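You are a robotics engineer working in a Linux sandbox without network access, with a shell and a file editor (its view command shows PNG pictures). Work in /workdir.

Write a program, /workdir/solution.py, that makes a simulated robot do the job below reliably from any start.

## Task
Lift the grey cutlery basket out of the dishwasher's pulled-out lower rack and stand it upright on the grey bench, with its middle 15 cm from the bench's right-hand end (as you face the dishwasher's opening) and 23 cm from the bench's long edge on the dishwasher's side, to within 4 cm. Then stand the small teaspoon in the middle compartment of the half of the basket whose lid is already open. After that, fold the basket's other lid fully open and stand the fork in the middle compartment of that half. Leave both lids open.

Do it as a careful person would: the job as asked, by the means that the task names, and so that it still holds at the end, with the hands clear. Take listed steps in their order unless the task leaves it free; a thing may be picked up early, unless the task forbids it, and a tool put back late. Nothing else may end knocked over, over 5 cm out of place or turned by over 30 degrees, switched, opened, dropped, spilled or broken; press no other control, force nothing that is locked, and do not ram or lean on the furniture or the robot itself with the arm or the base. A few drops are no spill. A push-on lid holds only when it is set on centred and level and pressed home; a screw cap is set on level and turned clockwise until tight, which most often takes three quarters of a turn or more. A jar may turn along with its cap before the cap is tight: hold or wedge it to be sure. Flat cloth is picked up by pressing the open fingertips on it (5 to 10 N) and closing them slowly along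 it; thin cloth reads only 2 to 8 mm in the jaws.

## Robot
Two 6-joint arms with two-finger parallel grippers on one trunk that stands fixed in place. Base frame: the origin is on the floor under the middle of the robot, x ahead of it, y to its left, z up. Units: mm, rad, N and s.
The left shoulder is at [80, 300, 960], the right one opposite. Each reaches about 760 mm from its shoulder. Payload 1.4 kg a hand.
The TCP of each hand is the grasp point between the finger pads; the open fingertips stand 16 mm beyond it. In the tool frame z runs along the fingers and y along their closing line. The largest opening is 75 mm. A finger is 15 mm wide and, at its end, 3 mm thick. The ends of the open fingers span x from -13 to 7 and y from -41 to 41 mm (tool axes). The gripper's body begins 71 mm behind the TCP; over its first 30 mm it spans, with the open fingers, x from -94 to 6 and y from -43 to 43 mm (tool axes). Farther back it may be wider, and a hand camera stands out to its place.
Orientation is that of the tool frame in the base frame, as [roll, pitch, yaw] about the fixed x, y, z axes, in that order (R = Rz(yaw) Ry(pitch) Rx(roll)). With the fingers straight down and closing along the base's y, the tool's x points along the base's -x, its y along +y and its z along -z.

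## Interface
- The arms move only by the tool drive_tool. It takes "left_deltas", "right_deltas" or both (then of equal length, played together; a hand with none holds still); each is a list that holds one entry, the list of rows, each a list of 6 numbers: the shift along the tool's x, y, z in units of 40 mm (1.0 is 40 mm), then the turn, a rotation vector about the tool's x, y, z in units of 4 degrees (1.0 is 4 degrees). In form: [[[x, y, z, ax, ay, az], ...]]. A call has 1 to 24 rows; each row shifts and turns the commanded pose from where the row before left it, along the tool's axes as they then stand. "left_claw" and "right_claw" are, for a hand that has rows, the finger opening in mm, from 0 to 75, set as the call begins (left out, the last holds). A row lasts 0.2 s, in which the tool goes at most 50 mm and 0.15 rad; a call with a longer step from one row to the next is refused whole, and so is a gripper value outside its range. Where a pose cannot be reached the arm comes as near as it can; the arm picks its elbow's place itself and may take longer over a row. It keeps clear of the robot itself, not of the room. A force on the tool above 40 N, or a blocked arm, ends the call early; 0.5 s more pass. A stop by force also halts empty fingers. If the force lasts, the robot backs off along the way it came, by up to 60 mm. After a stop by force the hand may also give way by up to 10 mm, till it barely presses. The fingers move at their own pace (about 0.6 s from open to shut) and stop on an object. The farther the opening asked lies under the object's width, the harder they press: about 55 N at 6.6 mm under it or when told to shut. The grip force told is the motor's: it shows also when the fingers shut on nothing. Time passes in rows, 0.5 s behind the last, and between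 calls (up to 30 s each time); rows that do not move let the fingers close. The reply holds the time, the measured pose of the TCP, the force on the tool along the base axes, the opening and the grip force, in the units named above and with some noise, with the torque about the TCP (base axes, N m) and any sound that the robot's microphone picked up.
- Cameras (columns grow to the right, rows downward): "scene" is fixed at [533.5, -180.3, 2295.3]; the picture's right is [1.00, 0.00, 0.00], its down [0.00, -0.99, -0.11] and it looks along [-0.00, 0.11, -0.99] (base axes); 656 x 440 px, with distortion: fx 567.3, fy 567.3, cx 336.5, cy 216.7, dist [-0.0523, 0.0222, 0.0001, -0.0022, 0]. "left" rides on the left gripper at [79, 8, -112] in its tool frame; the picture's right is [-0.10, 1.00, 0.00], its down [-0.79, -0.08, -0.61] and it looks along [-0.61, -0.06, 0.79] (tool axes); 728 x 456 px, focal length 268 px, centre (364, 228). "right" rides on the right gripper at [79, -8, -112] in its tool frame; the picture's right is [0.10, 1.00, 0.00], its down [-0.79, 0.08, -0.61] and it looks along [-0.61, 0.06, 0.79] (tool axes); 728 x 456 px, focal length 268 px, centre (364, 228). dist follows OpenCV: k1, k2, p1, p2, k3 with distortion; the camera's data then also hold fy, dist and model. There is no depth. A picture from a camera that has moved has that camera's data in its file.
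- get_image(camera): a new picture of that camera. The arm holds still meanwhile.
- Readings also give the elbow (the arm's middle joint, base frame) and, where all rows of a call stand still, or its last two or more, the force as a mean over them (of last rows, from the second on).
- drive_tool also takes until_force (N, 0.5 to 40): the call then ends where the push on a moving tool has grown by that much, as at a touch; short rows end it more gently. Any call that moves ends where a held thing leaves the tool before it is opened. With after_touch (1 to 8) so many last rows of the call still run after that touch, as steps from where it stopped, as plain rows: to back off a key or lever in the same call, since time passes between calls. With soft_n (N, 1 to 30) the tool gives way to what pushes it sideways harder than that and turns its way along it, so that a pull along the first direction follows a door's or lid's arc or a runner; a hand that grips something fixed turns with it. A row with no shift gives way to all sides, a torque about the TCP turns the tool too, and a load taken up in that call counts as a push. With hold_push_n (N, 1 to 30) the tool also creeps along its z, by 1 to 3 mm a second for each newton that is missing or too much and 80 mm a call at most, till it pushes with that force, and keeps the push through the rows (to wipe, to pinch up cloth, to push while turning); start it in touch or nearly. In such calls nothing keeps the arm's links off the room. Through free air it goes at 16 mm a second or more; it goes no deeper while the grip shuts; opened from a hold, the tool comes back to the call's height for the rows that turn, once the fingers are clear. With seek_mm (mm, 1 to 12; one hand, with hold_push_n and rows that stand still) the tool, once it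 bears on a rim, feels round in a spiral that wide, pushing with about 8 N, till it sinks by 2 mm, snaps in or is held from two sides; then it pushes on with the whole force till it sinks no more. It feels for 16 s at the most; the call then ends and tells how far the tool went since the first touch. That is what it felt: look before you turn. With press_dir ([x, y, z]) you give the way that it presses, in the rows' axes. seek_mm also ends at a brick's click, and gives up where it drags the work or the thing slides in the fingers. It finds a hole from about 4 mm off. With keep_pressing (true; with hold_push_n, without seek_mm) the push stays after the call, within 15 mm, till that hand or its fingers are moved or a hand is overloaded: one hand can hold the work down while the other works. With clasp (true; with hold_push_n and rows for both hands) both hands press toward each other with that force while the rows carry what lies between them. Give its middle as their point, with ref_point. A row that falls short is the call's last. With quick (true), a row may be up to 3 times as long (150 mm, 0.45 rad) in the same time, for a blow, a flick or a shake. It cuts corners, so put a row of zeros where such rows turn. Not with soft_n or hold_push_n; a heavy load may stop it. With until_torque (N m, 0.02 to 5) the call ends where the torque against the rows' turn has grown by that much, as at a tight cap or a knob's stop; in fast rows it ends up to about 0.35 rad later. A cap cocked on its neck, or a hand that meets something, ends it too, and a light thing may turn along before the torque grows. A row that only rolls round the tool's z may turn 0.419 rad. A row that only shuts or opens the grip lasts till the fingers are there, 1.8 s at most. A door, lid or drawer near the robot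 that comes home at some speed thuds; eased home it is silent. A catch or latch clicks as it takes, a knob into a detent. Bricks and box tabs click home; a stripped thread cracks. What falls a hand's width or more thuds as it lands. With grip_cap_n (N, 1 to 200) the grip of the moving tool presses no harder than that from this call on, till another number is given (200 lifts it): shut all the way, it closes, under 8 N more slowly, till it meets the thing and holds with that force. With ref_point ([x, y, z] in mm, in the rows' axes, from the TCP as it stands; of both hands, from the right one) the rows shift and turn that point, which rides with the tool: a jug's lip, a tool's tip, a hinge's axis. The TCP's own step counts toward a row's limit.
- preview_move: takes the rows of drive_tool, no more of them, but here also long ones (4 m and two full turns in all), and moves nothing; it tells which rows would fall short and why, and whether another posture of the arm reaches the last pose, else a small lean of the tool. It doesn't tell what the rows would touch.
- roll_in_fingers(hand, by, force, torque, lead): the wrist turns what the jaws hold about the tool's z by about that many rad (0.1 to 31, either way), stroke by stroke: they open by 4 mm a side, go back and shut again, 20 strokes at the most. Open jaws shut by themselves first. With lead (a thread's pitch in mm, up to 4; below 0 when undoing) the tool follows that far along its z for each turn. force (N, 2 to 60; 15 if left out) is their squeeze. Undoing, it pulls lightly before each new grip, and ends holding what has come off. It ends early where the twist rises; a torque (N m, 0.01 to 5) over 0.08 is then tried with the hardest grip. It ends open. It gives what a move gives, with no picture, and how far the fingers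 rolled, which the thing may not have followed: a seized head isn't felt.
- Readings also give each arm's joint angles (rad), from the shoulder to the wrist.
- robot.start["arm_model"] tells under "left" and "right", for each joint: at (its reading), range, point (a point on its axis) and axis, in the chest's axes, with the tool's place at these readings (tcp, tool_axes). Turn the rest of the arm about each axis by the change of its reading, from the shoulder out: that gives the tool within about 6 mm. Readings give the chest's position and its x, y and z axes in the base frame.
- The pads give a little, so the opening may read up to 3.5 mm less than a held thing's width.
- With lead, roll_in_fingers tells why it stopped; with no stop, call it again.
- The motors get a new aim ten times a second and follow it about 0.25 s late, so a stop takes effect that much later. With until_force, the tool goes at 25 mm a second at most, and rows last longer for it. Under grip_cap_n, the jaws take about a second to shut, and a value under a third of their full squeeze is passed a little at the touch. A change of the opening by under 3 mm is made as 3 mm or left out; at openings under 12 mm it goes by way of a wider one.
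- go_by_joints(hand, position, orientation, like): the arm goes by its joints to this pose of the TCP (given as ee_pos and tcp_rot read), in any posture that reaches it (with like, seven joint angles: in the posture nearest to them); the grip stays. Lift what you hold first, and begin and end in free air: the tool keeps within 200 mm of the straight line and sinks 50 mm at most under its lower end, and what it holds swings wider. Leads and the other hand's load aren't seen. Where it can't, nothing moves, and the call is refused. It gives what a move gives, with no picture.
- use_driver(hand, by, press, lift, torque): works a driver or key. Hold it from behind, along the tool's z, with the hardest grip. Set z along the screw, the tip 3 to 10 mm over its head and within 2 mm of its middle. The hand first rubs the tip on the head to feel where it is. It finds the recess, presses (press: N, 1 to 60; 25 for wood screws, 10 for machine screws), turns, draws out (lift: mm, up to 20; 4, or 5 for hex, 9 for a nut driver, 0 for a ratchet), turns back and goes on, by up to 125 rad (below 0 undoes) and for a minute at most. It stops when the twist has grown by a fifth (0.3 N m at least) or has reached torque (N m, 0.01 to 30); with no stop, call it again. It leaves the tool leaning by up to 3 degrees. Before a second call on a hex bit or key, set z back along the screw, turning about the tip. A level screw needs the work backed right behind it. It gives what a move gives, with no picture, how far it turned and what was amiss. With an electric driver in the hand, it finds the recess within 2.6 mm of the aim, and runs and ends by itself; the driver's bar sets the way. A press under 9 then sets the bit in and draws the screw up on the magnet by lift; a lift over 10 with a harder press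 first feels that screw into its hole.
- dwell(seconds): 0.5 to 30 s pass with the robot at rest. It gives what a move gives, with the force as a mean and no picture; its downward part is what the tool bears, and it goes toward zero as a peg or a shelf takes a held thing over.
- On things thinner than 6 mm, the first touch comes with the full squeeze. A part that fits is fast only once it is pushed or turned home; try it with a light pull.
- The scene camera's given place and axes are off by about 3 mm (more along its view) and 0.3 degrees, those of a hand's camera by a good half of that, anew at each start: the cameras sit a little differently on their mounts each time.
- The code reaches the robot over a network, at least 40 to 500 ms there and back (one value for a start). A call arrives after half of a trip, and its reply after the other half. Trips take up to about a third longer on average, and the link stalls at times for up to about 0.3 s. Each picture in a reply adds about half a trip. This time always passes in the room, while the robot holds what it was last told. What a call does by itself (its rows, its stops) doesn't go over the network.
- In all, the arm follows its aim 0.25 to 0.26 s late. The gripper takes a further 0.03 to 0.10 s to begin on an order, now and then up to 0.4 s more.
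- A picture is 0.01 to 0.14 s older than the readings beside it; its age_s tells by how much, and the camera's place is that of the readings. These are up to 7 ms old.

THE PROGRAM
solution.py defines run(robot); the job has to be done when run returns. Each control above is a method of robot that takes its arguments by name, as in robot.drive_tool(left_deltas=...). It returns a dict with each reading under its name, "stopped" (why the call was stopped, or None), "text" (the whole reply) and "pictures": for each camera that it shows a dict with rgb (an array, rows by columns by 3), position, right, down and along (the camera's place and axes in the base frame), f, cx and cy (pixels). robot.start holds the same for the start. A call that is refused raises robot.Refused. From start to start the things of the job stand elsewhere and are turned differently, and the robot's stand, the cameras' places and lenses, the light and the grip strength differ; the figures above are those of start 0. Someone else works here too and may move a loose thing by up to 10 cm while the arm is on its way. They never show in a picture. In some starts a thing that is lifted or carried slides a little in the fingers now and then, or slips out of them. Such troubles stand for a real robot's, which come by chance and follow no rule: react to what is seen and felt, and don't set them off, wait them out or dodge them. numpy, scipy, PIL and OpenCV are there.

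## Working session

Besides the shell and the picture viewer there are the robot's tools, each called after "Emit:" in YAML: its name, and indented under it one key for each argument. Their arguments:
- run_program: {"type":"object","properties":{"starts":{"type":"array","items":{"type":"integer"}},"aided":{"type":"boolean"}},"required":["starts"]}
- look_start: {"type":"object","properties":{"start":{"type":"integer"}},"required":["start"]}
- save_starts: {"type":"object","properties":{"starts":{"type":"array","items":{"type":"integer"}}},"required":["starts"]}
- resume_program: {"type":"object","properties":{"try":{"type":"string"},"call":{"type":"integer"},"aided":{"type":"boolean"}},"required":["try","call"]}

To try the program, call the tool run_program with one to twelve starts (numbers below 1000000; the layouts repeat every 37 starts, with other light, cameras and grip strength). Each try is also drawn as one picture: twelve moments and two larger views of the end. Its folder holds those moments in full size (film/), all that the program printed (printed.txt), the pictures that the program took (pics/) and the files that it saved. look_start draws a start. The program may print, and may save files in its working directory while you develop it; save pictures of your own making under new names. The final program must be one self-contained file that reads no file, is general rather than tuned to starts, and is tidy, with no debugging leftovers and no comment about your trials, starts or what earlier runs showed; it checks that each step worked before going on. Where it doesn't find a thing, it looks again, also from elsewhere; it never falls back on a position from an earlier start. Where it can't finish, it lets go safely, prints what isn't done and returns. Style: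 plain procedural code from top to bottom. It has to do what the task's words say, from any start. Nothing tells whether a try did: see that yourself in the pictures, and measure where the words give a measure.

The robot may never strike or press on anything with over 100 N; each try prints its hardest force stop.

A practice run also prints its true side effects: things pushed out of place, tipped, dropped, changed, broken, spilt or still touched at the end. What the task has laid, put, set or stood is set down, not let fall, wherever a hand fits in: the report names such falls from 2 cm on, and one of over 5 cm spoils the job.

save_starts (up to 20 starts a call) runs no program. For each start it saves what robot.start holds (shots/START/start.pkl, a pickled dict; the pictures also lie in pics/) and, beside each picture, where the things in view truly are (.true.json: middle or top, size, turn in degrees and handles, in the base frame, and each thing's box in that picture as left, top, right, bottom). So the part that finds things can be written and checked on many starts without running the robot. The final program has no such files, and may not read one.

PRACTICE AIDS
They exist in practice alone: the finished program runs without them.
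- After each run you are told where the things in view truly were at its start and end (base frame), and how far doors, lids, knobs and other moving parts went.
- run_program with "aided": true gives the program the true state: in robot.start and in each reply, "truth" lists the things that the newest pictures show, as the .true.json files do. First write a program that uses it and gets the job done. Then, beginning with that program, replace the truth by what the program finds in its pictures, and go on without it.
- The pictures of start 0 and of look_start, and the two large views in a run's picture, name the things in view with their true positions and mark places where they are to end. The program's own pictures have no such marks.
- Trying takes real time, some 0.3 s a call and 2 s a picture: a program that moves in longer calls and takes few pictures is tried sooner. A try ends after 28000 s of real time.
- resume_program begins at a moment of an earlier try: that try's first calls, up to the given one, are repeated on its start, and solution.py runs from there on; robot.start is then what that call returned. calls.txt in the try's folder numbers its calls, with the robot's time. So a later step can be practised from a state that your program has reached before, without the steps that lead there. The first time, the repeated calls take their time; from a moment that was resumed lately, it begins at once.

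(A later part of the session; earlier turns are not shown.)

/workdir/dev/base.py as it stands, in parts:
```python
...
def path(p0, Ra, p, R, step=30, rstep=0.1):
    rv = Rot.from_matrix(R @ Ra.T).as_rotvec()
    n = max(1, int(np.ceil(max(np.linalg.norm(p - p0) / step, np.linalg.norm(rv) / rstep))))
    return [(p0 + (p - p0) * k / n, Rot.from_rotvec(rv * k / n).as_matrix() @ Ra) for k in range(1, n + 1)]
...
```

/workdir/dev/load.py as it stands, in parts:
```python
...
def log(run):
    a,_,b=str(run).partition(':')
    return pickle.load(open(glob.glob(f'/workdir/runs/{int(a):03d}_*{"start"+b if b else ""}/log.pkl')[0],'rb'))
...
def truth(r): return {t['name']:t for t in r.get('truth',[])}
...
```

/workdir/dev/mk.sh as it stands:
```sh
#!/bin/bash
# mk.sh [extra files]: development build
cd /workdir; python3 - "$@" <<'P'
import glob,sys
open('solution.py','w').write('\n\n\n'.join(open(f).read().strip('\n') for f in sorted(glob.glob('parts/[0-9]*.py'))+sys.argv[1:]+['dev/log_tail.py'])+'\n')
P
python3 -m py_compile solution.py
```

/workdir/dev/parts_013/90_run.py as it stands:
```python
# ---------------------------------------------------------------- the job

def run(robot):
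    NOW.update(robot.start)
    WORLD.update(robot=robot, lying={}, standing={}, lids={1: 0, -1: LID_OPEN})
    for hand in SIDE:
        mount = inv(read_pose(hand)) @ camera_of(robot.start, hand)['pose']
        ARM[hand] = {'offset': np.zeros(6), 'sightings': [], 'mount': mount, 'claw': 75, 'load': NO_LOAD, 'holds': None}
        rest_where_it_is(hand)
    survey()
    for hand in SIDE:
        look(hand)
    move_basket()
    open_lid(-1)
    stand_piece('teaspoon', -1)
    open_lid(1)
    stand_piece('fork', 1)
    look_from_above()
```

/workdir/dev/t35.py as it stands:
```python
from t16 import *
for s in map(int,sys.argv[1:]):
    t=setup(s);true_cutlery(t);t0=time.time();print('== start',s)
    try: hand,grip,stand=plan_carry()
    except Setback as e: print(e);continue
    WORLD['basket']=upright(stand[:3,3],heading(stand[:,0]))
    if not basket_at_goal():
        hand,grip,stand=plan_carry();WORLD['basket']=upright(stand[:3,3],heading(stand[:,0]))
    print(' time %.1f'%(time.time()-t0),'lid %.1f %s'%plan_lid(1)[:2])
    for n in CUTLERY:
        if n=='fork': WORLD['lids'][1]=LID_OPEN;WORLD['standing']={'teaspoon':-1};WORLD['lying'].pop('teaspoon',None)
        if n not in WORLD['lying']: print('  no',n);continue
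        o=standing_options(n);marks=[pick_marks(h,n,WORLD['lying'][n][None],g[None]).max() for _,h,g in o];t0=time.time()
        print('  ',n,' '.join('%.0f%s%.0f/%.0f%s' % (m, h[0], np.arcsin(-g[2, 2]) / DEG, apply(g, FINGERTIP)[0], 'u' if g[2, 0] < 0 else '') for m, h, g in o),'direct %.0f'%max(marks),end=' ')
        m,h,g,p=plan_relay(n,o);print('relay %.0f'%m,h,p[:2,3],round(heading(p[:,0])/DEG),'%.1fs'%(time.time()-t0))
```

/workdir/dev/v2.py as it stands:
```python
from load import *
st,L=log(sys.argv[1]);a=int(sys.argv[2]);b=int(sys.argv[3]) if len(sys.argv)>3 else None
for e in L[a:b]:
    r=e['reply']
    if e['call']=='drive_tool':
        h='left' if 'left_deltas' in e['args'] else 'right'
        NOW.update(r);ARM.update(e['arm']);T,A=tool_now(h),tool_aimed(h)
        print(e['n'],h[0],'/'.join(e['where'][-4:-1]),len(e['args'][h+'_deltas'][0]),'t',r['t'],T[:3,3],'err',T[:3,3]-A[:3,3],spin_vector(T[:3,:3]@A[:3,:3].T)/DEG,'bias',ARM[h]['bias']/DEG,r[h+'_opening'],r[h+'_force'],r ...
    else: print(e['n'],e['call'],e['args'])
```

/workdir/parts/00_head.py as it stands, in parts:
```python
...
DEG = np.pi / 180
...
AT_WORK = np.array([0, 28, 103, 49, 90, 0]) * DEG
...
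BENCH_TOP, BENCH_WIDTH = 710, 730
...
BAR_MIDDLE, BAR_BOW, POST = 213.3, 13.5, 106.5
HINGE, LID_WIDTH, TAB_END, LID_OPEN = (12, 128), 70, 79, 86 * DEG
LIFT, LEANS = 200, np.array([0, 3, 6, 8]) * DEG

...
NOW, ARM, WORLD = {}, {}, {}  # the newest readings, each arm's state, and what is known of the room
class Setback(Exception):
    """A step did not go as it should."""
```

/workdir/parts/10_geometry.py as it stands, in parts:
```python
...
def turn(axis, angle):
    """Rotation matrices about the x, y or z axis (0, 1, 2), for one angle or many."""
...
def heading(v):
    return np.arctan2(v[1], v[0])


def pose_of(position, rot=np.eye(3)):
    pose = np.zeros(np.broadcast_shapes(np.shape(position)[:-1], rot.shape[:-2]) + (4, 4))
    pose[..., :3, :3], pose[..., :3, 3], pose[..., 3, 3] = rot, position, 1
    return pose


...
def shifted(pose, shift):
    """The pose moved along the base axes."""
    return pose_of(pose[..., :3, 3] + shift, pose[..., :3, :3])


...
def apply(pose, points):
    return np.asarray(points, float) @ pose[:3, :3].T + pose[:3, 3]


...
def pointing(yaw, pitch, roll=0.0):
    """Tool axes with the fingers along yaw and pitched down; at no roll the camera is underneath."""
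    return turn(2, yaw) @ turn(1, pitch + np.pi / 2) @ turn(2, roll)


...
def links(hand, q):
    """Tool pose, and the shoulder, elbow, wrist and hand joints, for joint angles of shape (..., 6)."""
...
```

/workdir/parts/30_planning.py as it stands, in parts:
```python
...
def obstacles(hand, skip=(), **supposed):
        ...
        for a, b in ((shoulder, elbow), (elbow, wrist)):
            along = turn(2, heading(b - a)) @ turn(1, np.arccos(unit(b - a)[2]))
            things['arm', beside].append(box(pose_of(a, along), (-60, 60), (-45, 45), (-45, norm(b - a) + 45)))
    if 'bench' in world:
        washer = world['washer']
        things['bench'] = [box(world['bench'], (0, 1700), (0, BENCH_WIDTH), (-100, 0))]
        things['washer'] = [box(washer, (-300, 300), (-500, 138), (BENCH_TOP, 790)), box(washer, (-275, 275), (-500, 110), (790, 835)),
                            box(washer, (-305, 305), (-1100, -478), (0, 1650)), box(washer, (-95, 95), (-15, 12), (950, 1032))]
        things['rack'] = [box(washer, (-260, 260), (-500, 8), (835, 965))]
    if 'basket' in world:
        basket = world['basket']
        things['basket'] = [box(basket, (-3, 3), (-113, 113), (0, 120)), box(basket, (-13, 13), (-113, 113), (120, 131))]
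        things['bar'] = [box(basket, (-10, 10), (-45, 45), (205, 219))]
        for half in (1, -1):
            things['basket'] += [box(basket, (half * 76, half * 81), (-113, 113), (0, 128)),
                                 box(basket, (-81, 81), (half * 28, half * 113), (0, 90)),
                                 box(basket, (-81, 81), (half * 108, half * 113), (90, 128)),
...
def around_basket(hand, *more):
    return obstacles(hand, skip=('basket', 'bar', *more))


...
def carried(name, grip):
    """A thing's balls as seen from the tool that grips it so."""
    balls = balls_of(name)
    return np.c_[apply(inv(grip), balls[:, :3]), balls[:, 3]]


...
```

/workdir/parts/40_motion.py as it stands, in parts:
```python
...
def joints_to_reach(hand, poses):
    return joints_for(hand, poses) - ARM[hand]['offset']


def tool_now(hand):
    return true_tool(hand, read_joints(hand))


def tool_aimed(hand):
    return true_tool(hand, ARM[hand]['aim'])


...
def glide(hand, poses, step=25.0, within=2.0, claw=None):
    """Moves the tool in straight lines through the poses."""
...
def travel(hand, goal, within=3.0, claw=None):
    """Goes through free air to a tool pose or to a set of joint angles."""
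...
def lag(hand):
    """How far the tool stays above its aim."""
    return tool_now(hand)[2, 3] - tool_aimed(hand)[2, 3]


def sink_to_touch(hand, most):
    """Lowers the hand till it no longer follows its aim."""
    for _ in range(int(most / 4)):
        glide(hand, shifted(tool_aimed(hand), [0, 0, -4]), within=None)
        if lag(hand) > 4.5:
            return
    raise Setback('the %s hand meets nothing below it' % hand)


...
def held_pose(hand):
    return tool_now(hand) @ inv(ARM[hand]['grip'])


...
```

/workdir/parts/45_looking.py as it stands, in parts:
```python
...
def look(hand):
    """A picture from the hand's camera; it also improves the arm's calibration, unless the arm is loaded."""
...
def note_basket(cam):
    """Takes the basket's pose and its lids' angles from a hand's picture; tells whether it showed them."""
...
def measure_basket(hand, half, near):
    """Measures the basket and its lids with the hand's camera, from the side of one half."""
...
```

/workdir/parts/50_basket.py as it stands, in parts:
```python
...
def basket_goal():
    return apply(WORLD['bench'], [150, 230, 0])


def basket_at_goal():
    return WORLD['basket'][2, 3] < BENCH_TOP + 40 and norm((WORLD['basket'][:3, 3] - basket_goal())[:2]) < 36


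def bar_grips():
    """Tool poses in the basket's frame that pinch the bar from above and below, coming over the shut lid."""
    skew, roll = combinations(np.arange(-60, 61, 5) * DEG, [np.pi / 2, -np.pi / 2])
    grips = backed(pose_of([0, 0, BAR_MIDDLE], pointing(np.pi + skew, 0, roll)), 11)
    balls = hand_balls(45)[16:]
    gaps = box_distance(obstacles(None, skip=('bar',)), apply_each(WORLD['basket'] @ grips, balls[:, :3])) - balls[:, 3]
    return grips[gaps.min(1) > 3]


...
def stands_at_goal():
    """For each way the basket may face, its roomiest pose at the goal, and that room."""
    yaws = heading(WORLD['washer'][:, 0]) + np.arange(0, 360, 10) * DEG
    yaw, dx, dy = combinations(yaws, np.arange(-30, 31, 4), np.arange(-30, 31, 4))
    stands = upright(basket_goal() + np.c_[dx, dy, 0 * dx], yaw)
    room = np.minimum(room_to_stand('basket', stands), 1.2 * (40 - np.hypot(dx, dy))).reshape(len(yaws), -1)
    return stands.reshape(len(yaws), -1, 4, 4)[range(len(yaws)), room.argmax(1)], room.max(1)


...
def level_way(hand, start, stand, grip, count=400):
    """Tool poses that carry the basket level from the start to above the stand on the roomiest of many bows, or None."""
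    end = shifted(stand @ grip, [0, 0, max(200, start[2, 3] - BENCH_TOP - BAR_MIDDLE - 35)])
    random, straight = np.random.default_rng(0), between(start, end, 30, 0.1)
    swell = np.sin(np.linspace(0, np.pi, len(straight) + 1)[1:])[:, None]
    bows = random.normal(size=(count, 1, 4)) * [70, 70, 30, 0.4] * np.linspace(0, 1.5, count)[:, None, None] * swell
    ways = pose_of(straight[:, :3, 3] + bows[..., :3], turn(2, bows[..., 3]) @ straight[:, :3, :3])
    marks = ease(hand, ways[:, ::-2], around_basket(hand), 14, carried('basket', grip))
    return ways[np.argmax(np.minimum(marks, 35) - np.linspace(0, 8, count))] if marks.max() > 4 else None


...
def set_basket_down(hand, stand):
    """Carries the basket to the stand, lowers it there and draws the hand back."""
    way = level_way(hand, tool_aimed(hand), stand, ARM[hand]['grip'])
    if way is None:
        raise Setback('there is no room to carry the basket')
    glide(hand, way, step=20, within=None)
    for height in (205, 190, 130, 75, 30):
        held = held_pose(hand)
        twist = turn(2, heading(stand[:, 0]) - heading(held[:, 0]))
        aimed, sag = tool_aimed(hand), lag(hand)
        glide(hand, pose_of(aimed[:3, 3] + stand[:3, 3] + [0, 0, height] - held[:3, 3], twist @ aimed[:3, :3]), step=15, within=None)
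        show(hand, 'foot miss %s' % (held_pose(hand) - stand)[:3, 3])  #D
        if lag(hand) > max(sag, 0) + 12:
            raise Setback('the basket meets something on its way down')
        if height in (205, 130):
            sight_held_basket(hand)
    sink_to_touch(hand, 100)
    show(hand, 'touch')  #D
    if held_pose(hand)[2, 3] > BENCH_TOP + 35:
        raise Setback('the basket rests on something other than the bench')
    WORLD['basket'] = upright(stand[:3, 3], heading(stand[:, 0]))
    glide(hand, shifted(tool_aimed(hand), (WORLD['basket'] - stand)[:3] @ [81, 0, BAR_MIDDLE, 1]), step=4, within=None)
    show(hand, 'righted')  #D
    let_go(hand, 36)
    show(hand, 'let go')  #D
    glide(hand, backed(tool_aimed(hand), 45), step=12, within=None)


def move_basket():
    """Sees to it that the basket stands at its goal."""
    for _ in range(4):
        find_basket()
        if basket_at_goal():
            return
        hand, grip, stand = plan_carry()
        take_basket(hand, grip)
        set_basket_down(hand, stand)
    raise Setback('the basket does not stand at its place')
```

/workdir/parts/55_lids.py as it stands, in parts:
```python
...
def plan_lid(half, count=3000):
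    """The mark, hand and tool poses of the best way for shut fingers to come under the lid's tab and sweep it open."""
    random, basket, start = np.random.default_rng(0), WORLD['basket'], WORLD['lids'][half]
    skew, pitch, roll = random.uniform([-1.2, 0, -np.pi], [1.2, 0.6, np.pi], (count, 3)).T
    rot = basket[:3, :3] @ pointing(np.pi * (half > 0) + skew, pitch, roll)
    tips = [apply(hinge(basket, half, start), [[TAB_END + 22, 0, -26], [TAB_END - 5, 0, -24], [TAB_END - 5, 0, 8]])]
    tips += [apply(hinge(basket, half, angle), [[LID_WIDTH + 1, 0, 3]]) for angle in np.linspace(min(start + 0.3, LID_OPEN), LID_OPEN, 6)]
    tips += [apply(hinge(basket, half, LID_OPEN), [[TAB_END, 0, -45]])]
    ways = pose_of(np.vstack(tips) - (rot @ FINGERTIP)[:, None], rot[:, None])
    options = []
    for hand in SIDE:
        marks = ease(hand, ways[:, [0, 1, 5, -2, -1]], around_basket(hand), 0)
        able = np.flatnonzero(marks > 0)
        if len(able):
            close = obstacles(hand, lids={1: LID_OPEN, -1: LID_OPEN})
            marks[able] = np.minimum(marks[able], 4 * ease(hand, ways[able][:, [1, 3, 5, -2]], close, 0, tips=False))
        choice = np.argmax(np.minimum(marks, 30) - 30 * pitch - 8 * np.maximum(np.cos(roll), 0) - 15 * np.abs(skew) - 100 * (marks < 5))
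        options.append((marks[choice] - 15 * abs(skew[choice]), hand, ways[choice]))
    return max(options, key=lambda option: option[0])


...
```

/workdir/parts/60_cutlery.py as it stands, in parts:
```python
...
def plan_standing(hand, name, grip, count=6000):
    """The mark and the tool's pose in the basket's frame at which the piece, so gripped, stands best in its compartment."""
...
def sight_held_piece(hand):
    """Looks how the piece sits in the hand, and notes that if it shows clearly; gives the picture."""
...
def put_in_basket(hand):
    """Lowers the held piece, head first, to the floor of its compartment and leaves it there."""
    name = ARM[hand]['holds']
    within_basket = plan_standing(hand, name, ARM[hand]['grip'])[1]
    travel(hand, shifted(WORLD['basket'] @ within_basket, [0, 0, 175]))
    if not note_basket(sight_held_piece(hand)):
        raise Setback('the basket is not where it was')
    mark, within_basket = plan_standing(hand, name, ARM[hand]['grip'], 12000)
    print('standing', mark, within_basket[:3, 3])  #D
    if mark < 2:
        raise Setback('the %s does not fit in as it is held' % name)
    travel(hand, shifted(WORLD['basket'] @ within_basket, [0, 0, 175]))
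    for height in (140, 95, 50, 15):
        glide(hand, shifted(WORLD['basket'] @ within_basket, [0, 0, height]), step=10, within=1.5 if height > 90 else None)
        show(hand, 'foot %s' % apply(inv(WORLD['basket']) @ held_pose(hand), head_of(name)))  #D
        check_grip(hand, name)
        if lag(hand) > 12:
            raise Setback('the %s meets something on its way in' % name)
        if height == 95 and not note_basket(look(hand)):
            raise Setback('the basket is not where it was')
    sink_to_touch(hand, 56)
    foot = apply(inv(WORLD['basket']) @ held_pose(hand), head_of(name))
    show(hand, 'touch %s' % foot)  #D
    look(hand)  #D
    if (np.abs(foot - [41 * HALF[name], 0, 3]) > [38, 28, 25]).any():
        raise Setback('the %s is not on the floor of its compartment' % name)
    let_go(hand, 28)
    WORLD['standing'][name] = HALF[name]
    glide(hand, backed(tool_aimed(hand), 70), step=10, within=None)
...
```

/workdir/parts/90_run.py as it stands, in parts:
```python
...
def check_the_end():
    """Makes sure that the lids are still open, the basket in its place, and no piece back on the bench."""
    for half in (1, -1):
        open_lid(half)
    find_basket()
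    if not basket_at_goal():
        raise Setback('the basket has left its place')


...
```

```bash
cd /workdir; export OMP_NUM_THREADS=1 OPENBLAS_NUM_THREADS=1; python3 - <<'P'
import sys;sys.path.insert(0,'dev')
from load import *
for run in ('15:5',):
    st,L=log(run);print('==',run);last=None
    for k,e in enumerate(L):
        t=truth(e['reply'])
        b=t.get('cutlery basket')
        if b and e['call']=='get_image' and (b['centre']!=last or 260<k<290):
            last=b['centre']
            W=L[min(k+1,len(L)-1)]['world']
            print(e['n'],e['args'],'/'.join(e['where'][-3:-1]),b['centre'],b.get('yaw'),b.get('tilt'),'model',W['basket'][:3,3] if 'basket' in W else None, heading(W['basket'][:,0])/DEG if 'basket' in W else None)
    print(L[20]['world']['bench'],L[20]['world']['washer'])
P
python3 dev/v2.py 15:5 22 46;python3 dev/v2.py 15:5 268 284
```

```text
== 15:5
3 {'camera': 'scene'} survey/look_from_above [696.0, -286.0, 946.0] 165.0 0 model [ 696.3 -279.2  837.3] 164.91615075109831
25 {'camera': 'scene'} set_basket_down/sight_held_basket [338.0, -66.0, 1023.0] -103.0 8 model [ 699.9 -289.4  836.5] 163.48860200357677
28 {'camera': 'scene'} set_basket_down/sight_held_basket [342.0, -62.0, 950.0] -103.0 8 model [ 699.9 -289.4  836.5] 163.48860200357677
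46 {'camera': 'scene'} find_basket/look_from_above [348.0, -79.0, 819.0] -105.0 0 model [346.7 -69.5 710. ] -104.84688762188063
266 {'camera': 'left'} stand_piece/put_in_basket [348.0, -79.0, 819.0] -105.0 0 model [345.1 -85.4 710.5] -105.0379747031804
269 {'camera': 'left'} stand_piece/put_in_basket [347.0, -78.0, 819.0] -105.0 0 model [345.1 -85.4 710.5] -105.0379747031804
272 {'camera': 'scene'} find_basket/look_from_above [347.0, -78.0, 819.0] -105.0 0 model [345.8 -68.8 710. ] -104.79559339397215
274 {'camera': 'right'} measure_basket/look_from [347.0, -78.0, 819.0] -105.0 0 model [347.4 -74.5 709.7] -104.69336015210718
283 {'camera': 'right'} measure_basket/look_from [350.0, -70.0, 819.0] -105.0 0 model [348.4 -65.3 709.9] -104.1787530936143
287 {'camera': 'left'} pick_up/look_from [350.0, -70.0, 819.0] -105.0 0 model [348.4 -65.3 709.9] -104.1787530936143
290 {'camera': 'left'} stand_piece/pick_up [350.0, -70.0, 819.0] -105.0 0 model [348.4 -65.3 709.9] -104.1787530936143
340 {'camera': 'left'} put_in_basket/sight_held_piece [351.0, -66.0, 819.0] -105.0 0 model [348.4 -65.3 709.9] -104.1787530936143
[[   1.     0.     0.   180.6]
 [  -0.     1.     0.  -319.4]
 [   0.     0.     1.   710. ]
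 [   0.     0.     0.     1. ]] [[   1.     0.3    0.   770.9]
 [  -0.3    1.     0.  -128.4]
 [   0.     0.     1.     0. ]
 [   0.     0.     0.     1. ]]
23 r move_basket/set_basket_down/glide 8 t 61.2 [ 340.5  -61.5 1204.9] err [ 4.6 -0.8 -9.9] [-0.9  2.4 -0.9] bias [-0.1  0.5 -0.4  0.4 -0.1  0.1] 13.2 [-2.5, -1.3, -2.8]  
24 r move_basket/set_basket_down/glide 6 t 63.2 [ 343.2  -58.2 1127. ] err [  2.6  -1.6 -10.7] [-1.1  2.5 -0.7] bias [-0.1  0.5 -0.4  0.4 -0.1  0.1] 13.2 [-3.1, -0.9, -2.9]  
25 get_image {'camera': 'scene'}
26 r move_basket/set_basket_down/glide 2 t 64.8 [ 348.3  -60.8 1112.3] err [  3.1  -1.3 -11. ] [-1.1  2.7 -0.4] bias [-0.1  0.5 -0.4  0.4 -0.1  0.1] 13.2 [-0.6, 0.8, -3.0]  
27 r move_basket/set_basket_down/glide 4 t 66.3 [ 348.1  -61.7 1053.9] err [ 2.1 -1.9 -9.8] [-1.   2.8 -0.3] bias [-0.1  0.5 -0.4  0.4 -0.1  0.1] 13.2 [0.3, 0.5, 0.0]  
28 get_image {'camera': 'scene'}
29 r move_basket/set_basket_down/glide 4 t 68.3 [348.  -67.7 995.9] err [  0.1  -1.4 -11.5] [-0.9  3.  -0.3] bias [-0.1  0.5 -0.4  0.4 -0.1  0.1] 13.0 [0.0, 0.3, 1.1]  
30 r move_basket/set_basket_down/glide 3 t 69.6 [348.7 -67.4 954.7] err [-2.1 -0.  -9.4] [-0.8  2.9 -0.2] bias [-0.1  0.5 -0.4  0.4 -0.1  0.1] 13.0 [-0.5, -0.3, 1.0]  
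31 r set_basket_down/sink_to_touch/glide 1 t 70.5 [349.2 -67.  949.6] err [ -1.6   0.4 -10.5] [-1.   2.9 -0.2] bias [-0.1  0.5 -0.4  0.4 -0.1  0.1] 13.0 [0.7, -0.3, 0.9]  
32 r set_basket_down/sink_to_touch/glide 1 t 71.5 [348.9 -67.2 946.7] err [-1.9  0.2 -9.4] [-1.   2.9 -0.2] bias [-0.1  0.5 -0.4  0.4 -0.1  0.1] 13.0 [-0.3, -0.8, 0.5]  
33 r set_basket_down/sink_to_touch/glide 1 t 72.4 [349.1 -67.5 942.8] err [-1.7 -0.1 -9.3] [-1.   2.9 -0.2] bias [-0.1  0.5 -0.4  0.4 -0.1  0.1] 13.0 [-0.2, -0.4, -0.5]  
34 r set_basket_down/sink_to_touch/glide 1 t 73.3 [349.4 -67.3 937.7] err [ -1.4   0.1 -10.4] [-0.9  3.  -0.2] bias [-0.1  0.5 -0.4  0.4 -0.1  0.1] 13.0 [-0.3, -0.3, 0.0]  
35 r set_basket_down/sink_to_touch/glide 1 t 74.3 [349.8 -67.3 936. ] err [-1.   0.1 -8.1] [-0.8  2.3 -0.2] bias [-0.1  0.5 -0.4  0.4 -0.1  0.1] 13.0 [-2.1, -0.6, 2.8]  
36 r set_basket_down/sink_to_touch/glide 1 t 75.2 [350.4 -67.1 934.4] err [-0.4  0.3 -5.7] [-0.6  1.6 -0.2] bias [-0.1  0.5 -0.4  0.4 -0.1  0.1] 13.0 [-0.5, -0.6, 3.7]  
37 r set_basket_down/sink_to_touch/glide 1 t 76.2 [350.6 -68.  933. ] err [-0.2 -0.6 -3.1] [-0.4  1.1  0. ] bias [-0.1  0.5 -0.4  0.4 -0.1  0.1] 13.0 [-1.2, -0.6, 1.4]  
38 r set_basket_down/sink_to_touch/glide 1 t 77.1 [350.7 -67.6 932.3] err [-0.1 -0.2  0.2] [ 0.1  1.  -0.1] bias [-0.1  0.5 -0.4  0.4 -0.1  0.1] 13.0 [-1.4, 0.0, 4.2]  
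39 r set_basket_down/sink_to_touch/glide 1 t 78.0 [350.8 -68.3 931.3] err [ 0.  -0.9  3.2] [0.5 0.8 0.2] bias [-0.1  0.5 -0.4  0.4 -0.1  0.1] 13.0 [-2.5, -0.4, 4.1]  
40 r set_basket_down/sink_to_touch/glide 1 t 78.9 [350.9 -68.1 930.6] err [ 0.1 -0.7  6.5] [1.  0.6 0.3] bias [-0.1  0.5 -0.4  0.4 -0.1  0.1] 13.0 [-2.3, -0.4, 4.6]  
41 r move_basket/set_basket_down/glide 6 t 80.9 [347.6 -87.9 926.9] err [ 2.7  1.5 10.1] [1.4 0.1 0.7] bias [-0.1  0.5 -0.4  0.4 -0.1  0.1] 13.2 [0.8, 2.4, 4.5]  
42 r set_basket_down/let_go/set_claw 3 t 82.4 [344.8 -90.5 917.9] err [-0.2 -1.1  1.1] [ 0.5 -0.1  0.4] bias [-0.1  0.5 -0.4  0.4 -0.1  0.1] 36.2 [-0.9, 0.7, 1.9]  
43 r move_basket/set_basket_down/glide 4 t 84.0 [ 331.3 -131.8  919.8] err [ 0.6  0.  -1.7] [-0.1  0.6 -0.2] bias [-0.1  0.5 -0.4  0.4 -0.1  0.1] 36.2 [2.2, 2.3, -3.9]  
44 r look_from_above/park/travel 24 t 89.6 [ 357.1 -200.9 1084.5] err [158.3  99.1   9.6] [ 35.6 -24.2  10.1] bias [-0.1  0.5 -0.4  0.4 -0.1  0.1] 36.2 [-1.1, -0.2, -5.2]  
45 r look_from_above/park/travel 9 t 92.2 [ 198.4 -300.7 1075.7] err [-0.3 -0.7  0.8] [ 0.2  0.3 -0.3] bias [-0.1  0.5 -0.4  0.4 -0.1  0.1] 36.2 [0.6, 2.3, -2.9]  
46 get_image {'camera': 'scene'}
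269 get_image {'camera': 'left'}
270 l stand_piece/put_in_basket/glide 5 t 474.3 [349.8  20.8 963.9] err [ 1.6  0.7 -4.6] [-0.2 -0.3 -0.2] bias [-0.   0.   0.2 -0.5 -0.1 -0.2] 28.3 [-3.3, -0.7, -3.4]  
271 l look_from_above/park/travel 17 t 478.4 [ 196.3  296.8 1077.6] err [1.3 0.5 1.1] [-0.1 -0.7 -0.1] bias [-0.   0.   0.2 -0.5 -0.1 -0.2] 28.3 [0.5, 1.4, 4.3]  
272 get_image {'camera': 'scene'}
273 r measure_basket/look_from/travel 21 t 483.9 [ 316.9 -201.5  901.2] err [ 2.6 -1.4  0.6] [ 0.4  0.5 -0.4] bias [-0.1  0.5 -0.4  0.4 -0.1  0.1] 36.2 [-0.3, -0.1, 2.7]  
274 get_image {'camera': 'right'}
275 r attempt/open_lid/set_claw 3 t 486.3 [ 316.  -199.7  900.3] err [ 2.1 -0.9  0.6] [ 0.4  0.6 -0.3] bias [-0.1  0.5 -0.4  0.4 -0.1  0.1] 0.0 [-0.4, 0.8, 0.7]  
276 r attempt/open_lid/travel 18 t 490.8 [ 315.6 -198.9  819.5] err [ 4.9 -1.8  0. ] [ 0.2  0.3 -0.6] bias [-0.1  0.5 -0.4  0.4 -0.1  0.1] 0.0 [-0.6, -1.0, 2.4]  
277 r open_lid/travel/settle 1 t 491.7 [ 307.6 -196.2  818.9] err [-3.2  0.9 -0.6] [0.2 0.3 0.1] bias [-0.   0.1 -0.   1.7 -0.2 -1.7] 0.0 [1.0, -0.3, -6.5]  
278 r open_lid/travel/settle 1 t 492.6 [ 311.7 -197.4  819.4] err [ 0.9 -0.2 -0.1] [ 0.2  0.5 -0. ] bias [-0.  -0.1 -0.5  1.9 -0.1 -1.5] 0.0 [-0.4, -0.4, -3.2]  
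279 r attempt/open_lid/glide 4 t 494.3 [ 318.6 -170.7  821.6] err [1.  0.3 0.7] [0.3 0.1 0.1] bias [-0.  -0.1 -0.5  1.9 -0.1 -1.5] 0.0 [-0.2, 1.6, -0.4]  
280 r attempt/open_lid/glide 24 t 499.8 [ 336.8 -101.2  914.3] err [ 0.8 -0.5 -0.3] [-0.3  0.1  0. ] bias [-0.  -0.1 -0.5  1.9 -0.1 -1.5] 0.0 [-1.5, -2.3, 3.1]  
281 r attempt/open_lid/glide 5 t 501.6 [ 325.2 -146.5  920. ] err [1.5 1.1 0.7] [-0.3 -0.3  0.2] bias [-0.  -0.1 -0.5  1.9 -0.1 -1.5] 0.0 [-3.3, 1.5, 3.6]  
282 r measure_basket/look_from/travel 12 t 505.1 [ 316.7 -192.   881.3] err [1.  0.5 2.1] [0.1 0.3 0.2] bias [-0.  -0.1 -0.5  1.9 -0.1 -1.5] 0.0 [1.4, -1.2, -1.7]  
283 get_image {'camera': 'right'}
284 r stand_piece/park/travel 24 t 511.7 [ 191.5 -303.  1073.5] err [-7.1 -3.2 -1.5] [-0.6  1.2  1.3] bias [-0.  -0.1 -0.5  1.9 -0.1 -1.5] 0.0 [1.0, -1.9, 0.4]  
```

```bash
cd /workdir; export OMP_NUM_THREADS=1 OPENBLAS_NUM_THREADS=1; python3 - <<'P'
import sys;sys.path.insert(0,'dev')
from load import *
import os
for d in sorted(glob.glob('runs/01[2345]*')):
    st,L=pickle.load(open(d+'/log.pkl','rb'));print('==',d);seq=[];z0=None
    for k,e in enumerate(L):
        if e['call']!='drive_tool': continue
        h='left' if 'left_deltas' in e['args'] else 'right'
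        NOW.update(e['reply']);ARM.update(e['arm']);z=tool_now(h)[2,3]
        if 'sink_to_touch' in e['where']:
            seq.append('%.1f/%.1f/%.0f'%(lag(h),z0-z,NOW[h+'_force'][2]));w=e['where'][-4]
        elif seq: print(k,w,' '.join(seq));seq=[]
        z0=z
P
python3 dev/v2.py 15:5 330 341
```

```text
== runs/012_start1
== runs/012_start14
== runs/012_start17
== runs/012_start26
== runs/012_start3
== runs/012_start8
== runs/013_start21
33 carry_basket -12.3/4.5/-1 -10.7/2.4/0 -11.3/4.6/-1 -10.4/3.1/-1 -8.6/2.3/1 -6.4/1.8/1 -4.4/1.9/2 -2.1/1.7/3 0.9/0.9/4 4.1/0.8/5 6.9/1.2/8
61 pick_up -0.7/3.4/2 -1.2/4.5/2 -1.2/4.0/1 2.1/0.8/3 6.0/0.1/4
74 lay_down -0.1/3.1/2 -0.8/4.8/1 -1.1/4.3/1 1.7/1.1/2 5.6/0.1/5
93 pick_up 1.8/2.9/3 0.9/4.8/1 0.7/4.2/2 0.6/4.1/1 1.3/3.3/3 5.0/0.3/5
117 put_in_basket 3.4/4.4/4 2.3/5.1/2 3.4/2.9/3 7.0/0.5/3
154 pick_up 0.0/3.7/0 0.0/4.0/2 0.1/3.9/1 0.2/3.9/2 3.2/1.0/7 7.2/-0.0/9
== runs/014_start21
39 set_basket_down -8.4/3.7/0 -8.0/3.5/-0 -8.5/4.5/-1 -8.1/3.6/1 -8.2/4.0/-1 -8.1/3.9/2 -7.6/3.5/-1 -5.0/1.4/3 -2.4/1.4/3 0.5/1.1/5 3.9/0.6/6 6.8/1.1/8
== runs/014_start5
39 set_basket_down -11.8/4.6/1 -10.7/2.9/1 -10.4/3.7/-0 -10.1/3.7/1 -8.0/1.9/1 -5.8/1.8/1 -3.5/1.7/5 -0.1/0.6/3 3.6/0.3/4 6.5/1.0/7
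== runs/015_start21
== runs/015_start5
40 set_basket_down -10.5/5.0/1 -9.4/3.0/0 -9.3/3.9/-0 -10.4/5.1/0 -8.1/1.7/3 -5.7/1.6/4 -3.1/1.3/1 0.2/0.7/4 3.2/1.0/4 6.5/0.7/5
65 pick_up 1.8/2.0/3 0.7/5.1/2 1.9/2.8/2 5.4/0.5/5
82 lay_down -1.9/5.3/2 -0.7/2.8/1 -1.2/4.5/1 -0.7/3.4/2 -0.2/3.5/2 1.3/2.5/2 5.0/0.3/4
119 pick_up 0.1/4.0/2 -0.1/4.2/3 0.5/3.4/2 1.0/3.5/2 4.1/0.9/4 7.8/0.3/7
135 lay_down 0.2/2.5/1 -1.0/5.2/2 -0.4/3.4/1 0.2/3.4/1 0.1/4.1/1 0.0/4.0/2 2.6/1.4/3 6.2/0.4/6
153 pick_up 1.1/1.8/1 4.3/0.7/2 4.5/3.8/2
180 pick_up -2.4/7.0/2 -1.0/2.6/0 -1.3/4.3/2 0.3/2.4/2 4.0/0.3/4 7.8/0.2/5
210 pick_up 2.8/1.5/2 5.4/1.3/2
224 lay_down 0.9/4.1/2 -0.2/5.1/2 0.2/3.6/1 0.1/4.1/1 2.5/1.6/2 6.0/0.5/3
237 pick_up 4.1/0.1/2 7.9/0.2/4
266 put_in_basket 0.7/4.0/1 0.9/3.8/2 0.8/4.1/2 1.3/3.5/1 0.6/4.7/2 2.2/2.3/2 5.8/0.5/3
297 pick_up -0.2/3.7/1 -0.3/4.1/1 -0.1/3.9/2 0.1/3.7/4 3.8/0.3/8 7.2/0.6/12
312 lay_down -0.3/3.5/2 -0.2/3.9/0 0.1/3.8/2 0.3/3.7/2 0.2/4.1/3 0.5/3.7/2 3.8/0.7/8 7.5/0.3/12
329 pick_up 0.3/3.8/2 -0.1/4.4/1 0.2/3.6/3 0.6/3.6/5 4.2/0.4/5 7.7/0.5/7
354 come_free 0.8/3.3/2 1.2/3.6/2 1.1/4.1/3 0.7/4.3/1 1.0/3.7/2 0.6/4.4/1 0.3/4.3/2 0.8/3.4/2 2.4/2.4/2 4.2/2.2/2 6.0/2.2/3
377 pick_up 0.3/3.4/1 -0.4/4.7/2 0.3/3.3/2 0.3/4.0/1 4.0/0.3/4 7.5/0.5/7
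400 pick_up 0.6/3.4/3 0.5/4.1/2 0.0/4.4/3 0.3/3.7/3 4.1/0.2/3 8.0/0.1/6
422 pick_up 0.7/3.7/1 0.8/3.9/1 0.7/4.1/2 0.7/4.0/2 4.4/0.3/5 8.1/0.3/6
444 come_free -1.8/2.8/2 -2.0/4.1/2 -2.3/4.3/1 -2.1/3.8/1 -2.0/3.9/1 -1.9/3.9/2 -2.3/4.3/1 -1.3/3.0/1 0.4/2.3/2 2.6/1.8/4 6.3/0.3/5
466 pick_up -0.5/3.8/2 0.2/3.3/2 -0.6/4.8/3 0.5/2.9/3 4.2/0.3/5 7.8/0.4/6
490 come_free -3.0/3.2/1 -3.3/4.3/1 -2.6/3.2/1 -3.0/4.4/2 -2.6/3.6/2 -3.1/4.5/3 -3.3/4.1/2 -0.5/1.3/2 -0.0/3.5/4 2.1/1.8/3 5.9/0.3/6
511 pick_up 1.2/3.5/2 1.4/3.7/2 0.8/4.6/1 1.5/3.3/4 3.7/1.8/3 7.3/0.4/6
534 come_free -3.1/3.9/2 -2.8/3.7/2 -0.3/1.5/3 -0.2/3.9/0 0.2/3.6/2 -0.2/4.3/1 -0.4/4.2/3 -0.3/3.9/3 0.8/2.9/2 2.1/2.7/4 5.7/0.4/6
331 l stand_piece/pick_up/glide 7 t 583.9 [331.4 340.8 791.3] err [-1.7  0.9 -4.7] [-0.3  0.1 -0.2] bias [-0.1  0.3  0.3 -0.1 -0.1 -0.4] 10.1 [2.2, 1.6, -3.0]  
332 l pick_up/glide/settle 1 t 584.8 [334.2 340.4 795.2] err [ 1.1  0.5 -0.8] [ 0.2 -0.   0.1] bias [ 0.2 -0.6  0.3  0.3 -0.1  0.1] 10.1 [1.4, 1.4, -2.4]  
333 get_image {'camera': 'left'}
334 l stand_piece/put_in_basket/travel 24 t 591.1 [ 448.   -70.7 1181.9] err [124.2  48.7 110.9] [-41.5  -0.8  17.7] bias [ 0.2 -0.6  0.3  0.3 -0.1  0.1] 10.1 [-6.1, 6.9, -7.4]  
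335 l stand_piece/put_in_basket/travel 10 t 593.8 [ 322.1 -118.9 1075.2] err [-1.7  0.5  4.2] [-1.2  0.7 -0.3] bias [ 0.2 -0.6  0.3  0.3 -0.1  0.1] 10.1 [-0.7, 3.2, -1.4]  
336 l put_in_basket/travel/settle 1 t 594.7 [ 322.4 -121.5 1073.2] err [-1.4 -2.   2.3] [-0.6  0.1 -0.4] bias [ 0.3  0.2  0.1  0.2  0.9 -0.3] 10.1 [-0.5, 1.7, -0.6]  
337 l put_in_basket/travel/settle 1 t 595.7 [ 323.8 -120.2 1067.7] err [-0.  -0.7 -3.2] [ 0.3  0.4 -0. ] bias [ 0.2  0.4  0.2  0.4  1.3 -0.3] 10.1 [-1.1, 8.9, -5.2]  
338 l put_in_basket/travel/settle 1 t 596.6 [ 325.5 -119.9 1065.6] err [ 1.7 -0.4 -5.3] [ 0.6 -0.1  0.2] bias [ 0.2  0.   0.4  0.2  1.5 -0.4] 10.1 [0.2, 2.0, -2.7]  
339 l put_in_basket/travel/settle 1 t 597.5 [ 323.9 -118.9 1071.9] err [0.1 0.6 1. ] [0.1 0.2 0.1] bias [ 0.3 -0.4 -0.1  0.8  1.2 -0.2] 10.1 [1.9, -9.1, 3.3]  
340 get_image {'camera': 'left'}
341 l recover/come_free/set_claw 3 t 599.3 [ 323.8 -118.8 1072.4] err [-0.   0.7  1.5] [0.  0.1 0.1] bias [ 0.3 -0.4 -0.1  0.8  1.2 -0.2] 10.1 [0.6, -3.3, 0.4]  
```

```bash
cd /workdir; cp -r parts dev/parts_015; python3 - <<'P'
import re
def sub(f,a,b):
    s=open(f).read();assert s.count(a)==1,(f,a,s.count(a));open(f,'w').write(s.replace(a,b))
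sub('parts/30_planning.py',"(-500, 8), (835, 965))","(-500, 8), (835, 980))")
sub('parts/40_motion.py','''    for _ in range(int(most / 4)):
        glide(hand, shifted(tool_aimed(hand), [0, 0, -4]), within=None)
        if lag(hand) > 4.5:
            return
''','''    for _ in range(int(most / 4)):
        before = lag(hand)
        glide(hand, shifted(tool_aimed(hand), [0, 0, -4]), within=None)
        if lag(hand) > min(max(5, before + 2.6), 12):
            return
''')
f='parts/50_basket.py'
sub(f,"pointing(np.pi + skew, 0, roll)), 11)","pointing(np.pi + skew, 0, roll)), 7)")
sub(f,"    end = shifted(stand @ grip, [0, 0, max(200, start[2, 3] - BENCH_TOP - BAR_MIDDLE - 35)])\n","    end = shifted(stand @ grip, [0, 0, start[2, 3] - BENCH_TOP - BAR_MIDDLE])\n")
sub(f,"around_basket(hand), 14, carried('basket', grip))","around_basket(hand), 14, carried('basket', shifted(grip, [0, 0, SAG])))")
sub('parts/00_head.py',"LIFT, LEANS = 200, np.array([0, 3, 6, 8]) * DEG","LIFT, SAG, LEANS = 200, 30, np.array([0, 3, 6, 8]) * DEG")
sub(f,'''    for height in (205, 190, 130, 75, 30):
        held = held_pose(hand)
        twist = turn(2, heading(stand[:, 0]) - heading(held[:, 0]))
        aimed, sag = tool_aimed(hand), lag(hand)
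        glide(hand, pose_of(aimed[:3, 3] + stand[:3, 3] + [0, 0, height] - held[:3, 3], twist @ aimed[:3, :3]), step=15, within=None)
''','''    for height in (205, 190, 130, 75, 30):
        sag = lag(hand)
        glide(hand, shifted(stand @ ARM[hand]['grip'], [0, 0, height - sag]), step=15, within=None)
''')
sub('parts/55_lids.py',"[[LID_WIDTH + 1, 0, 3]]","[[LID_WIDTH + 1, 0, 0]]")
f='parts/60_cutlery.py'
sub(f,'''    within_basket = plan_standing(hand, name, ARM[hand]['grip'])[1]
    travel(hand, shifted(WORLD['basket'] @ within_basket, [0, 0, 175]))
    if not note_basket(sight_held_piece(hand)):
        raise Setback('the basket is not where it was')
''','''    within_basket = plan_standing(hand, name, ARM[hand]['grip'])[1]
    near_half = 1 if apply(inv(WORLD['basket']), links(hand, AT_WORK)[1])[0] > 0 else -1
    measure_basket(hand, near_half, joints_to_reach(hand, shifted(WORLD['basket'] @ within_basket, [0, 0, 175])))
    travel(hand, shifted(WORLD['basket'] @ within_basket, [0, 0, 175]))
    note_basket(sight_held_piece(hand))
''')
sub(f,'''        if height == 95 and not note_basket(look(hand)):
            raise Setback('the basket is not where it was')
''','''        if height == 95:
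            note_basket(look(hand))
''')
P
export OMP_NUM_THREADS=1 OPENBLAS_NUM_THREADS=1; ls shots | tr '\n' ' '; (python3 dev/t35.py 0 5 12 > /tmp/a.txt &  python3 dev/t35.py 21 16 27 > /tmp/b.txt; wait); cat /tmp/a.txt /tmp/b.txt
```

```text
0 1 10 11 12 13 14 15 16 17 18 19 2 20 21 22 23 24 25 26 27 28 29 3 30 31 32 33 34 35 36 4 5 6 7 8 9 == start 0
stand [332.6 -29.  710. ] -104.9 worth 20.132003784179688 22.60809326171875 22.98114013671875 8
carry right [-57.   0.   0.] 1.0 6.0 [332.6 -29.  710. ] -104.9 22.98114013671875
 time 5.1 lid 28.1 right
   teaspoon 12l48/-48 11l56/-48 10l64/-48 direct 44 relay 75 left [444.  263.2] -100 0.4s
   fork 13r48/-72 13r56/-72 13r64/-72 13r48/-56 13r56/-56 13r64/-56 13r74/-56 13r74/-72 11r48/-72u 11r56/-72u 11r64/-72u 11r74/-72u 11r48/-56u 11r56/-56u 11r64/-56u 11r74/-56u 10l48/-72 10l56/-72 10l64/-72 direct -33 relay 20 left [324. 303.] -80 0.4s
== start 5
stand [330.7 -68.6 710. ] -105.0 worth 25.217681884765625 25.217681884765625 23.084716796875 6
carry right [-57.   0.   0.] 1.0 6.0 [330.7 -68.6 710. ] -105.0 23.084716796875
 time 2.8 lid 44.7 right
   teaspoon 12l48/-48 11l56/-48 10l64/-48 direct -205 relay 32 left [519.3 263.1] -80 0.1s
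   fork 13r48/-56 13r56/-56 13r48/-72 13r56/-72 13r64/-72 13r64/-56 13r74/-56 13r74/-72 12r56/-56u 12r64/-56u 12r64/-72u 12r48/-56u 12r56/-72u 11r48/-72u 11r74/-72u 11r74/-56u 10l56/-72 direct -22 relay 48 left [319.3 263.4] -100 0.4s
== start 12
stand [378.7 -82.8 710. ] -104.9 worth 21.491133558750573 21.491133558750573 22.85064697265625 5
carry right [-57.   0.   0.] 1.0 3.0 [378.7 -82.8 710. ] -104.9 22.85064697265625
 time 3.7 lid 29.9 right
   teaspoon 12l48/-48 11l56/-48 10l64/-48 direct -10 relay 29 left [450.3 165.3] -120 0.1s
   fork 13r48/-72 13r56/-72 13r64/-72 13r48/-56 13r56/-56 13r64/-56 13r74/-56 13r74/-72 12r74/-72u 12r56/-56u 12r64/-56u 12r64/-72u 12r48/-56u 12r56/-72u 11r48/-72u 10l64/-72 direct 21 relay 85 left [330.1 245.1] -120 0.4s
== start 21
stand [328.8 -35.4 710. ] -104.70000000000002 worth 22.1661376953125 22.1661376953125 22.8990478515625 6
carry right [-57.   0.   0.] 1.0 6.0 [328.8 -35.4 710. ] -104.70000000000002 22.8990478515625
 time 4.0 lid 47.3 right
   teaspoon 12l48/-48 11l56/-48 10l64/-48 direct 1 relay 51 left [479.8 217.1] -100 0.2s
   fork 13r48/-72 13r56/-72 13r64/-72 13r48/-56 13r56/-56 13r64/-56 13r74/-56 13r74/-72 11r48/-72u 11r56/-72u 11r64/-72u 11r74/-72u 11r48/-56u 11r56/-56u 11r64/-56u 11r74/-56u 10l48/-72 10l56/-72 direct -25 relay 37 left [319.7 256.5] -120 0.4s
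== start 16
stand [385. -84. 710.] -105.29999999999997 worth 21.690460205078125 21.690460205078125 22.78570556640625 6
carry right [-57.   0.   0.] 1.0 3.0 [385. -84. 710.] -105.29999999999997 22.78570556640625
 time 3.8 lid 27.4 right
   teaspoon 12l48/-48 11l56/-48 10l64/-48 direct 23 relay 78 left [459.  287.6] -60 0.2s
   fork 13r48/-72 13r56/-72 13r64/-72 13r48/-56 13r56/-56 13r64/-56 13r74/-56 13r74/-72 12r74/-72u 12r56/-56u 12r64/-56u 12l74/-56 12r64/-72u 12r48/-56u 12r56/-72u 11r48/-72u 11l74/-72 10l64/-72 direct -205 relay 10 left [458.2 127.6] -120 0.5s
== start 27
stand [389.3 -31.8 710. ] -105.0 worth 24.954986572265625 24.954986572265625 23.5040283203125 6
carry right [-57.   0.   0.] 1.0 3.0 [389.3 -31.8 710. ] -105.0 23.5040283203125
 time 4.2 lid 43.1 right
   teaspoon 12l48/-48 11l56/-48 10l64/-48 direct -50 relay 46 left [576.7 260.6] -80 0.1s
   fork 13r56/-72 13r64/-72 13r48/-56 13r56/-56 13r48/-72 13r64/-56 13r74/-56 13r74/-72 12l48/-72 12l48/-72u 12l56/-72 12l64/-72 12l74/-72 12l48/-56 12l56/-56 12l64/-56 12l74/-56 11r48/-72u 11r56/-72u 11r64/-72u 11r74/-72u 11r48/-56u 11r56/-56u 11r64/-56u 11r74/-56u direct -3 relay 65 left [376.8 220.2] -100 0.8s
```

```bash
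cd /workdir; python3 - <<'P'
def sub(f,a,b):
    s=open(f).read();assert s.count(a)==1,(f,a,s.count(a));open(f,'w').write(s.replace(a,b))
f='parts/50_basket.py'
sub(f,"1.2 * (40 - np.hypot(dx, dy))","1.2 * (36 - np.hypot(dx, dy))")
sub(f,'''def basket_at_goal():
    return WORLD['basket'][2, 3] < BENCH_TOP + 40 and norm((WORLD['basket'][:3, 3] - basket_goal())[:2]) < 36''','''def basket_at_goal(within):
    return WORLD['basket'][2, 3] < BENCH_TOP + 40 and norm((WORLD['basket'][:3, 3] - basket_goal())[:2]) < within''')
sub(f,"        if basket_at_goal():\n","        print('basket off by', (WORLD['basket'][:3, 3] - basket_goal()))  #D\n        if basket_at_goal(32):\n")
sub('parts/90_run.py',"basket_at_goal()","basket_at_goal(40)")
P
sed -i 's/basket_at_goal()/basket_at_goal(32)/' dev/t35.py; dev/mk.sh
```

```text
(no output)
```

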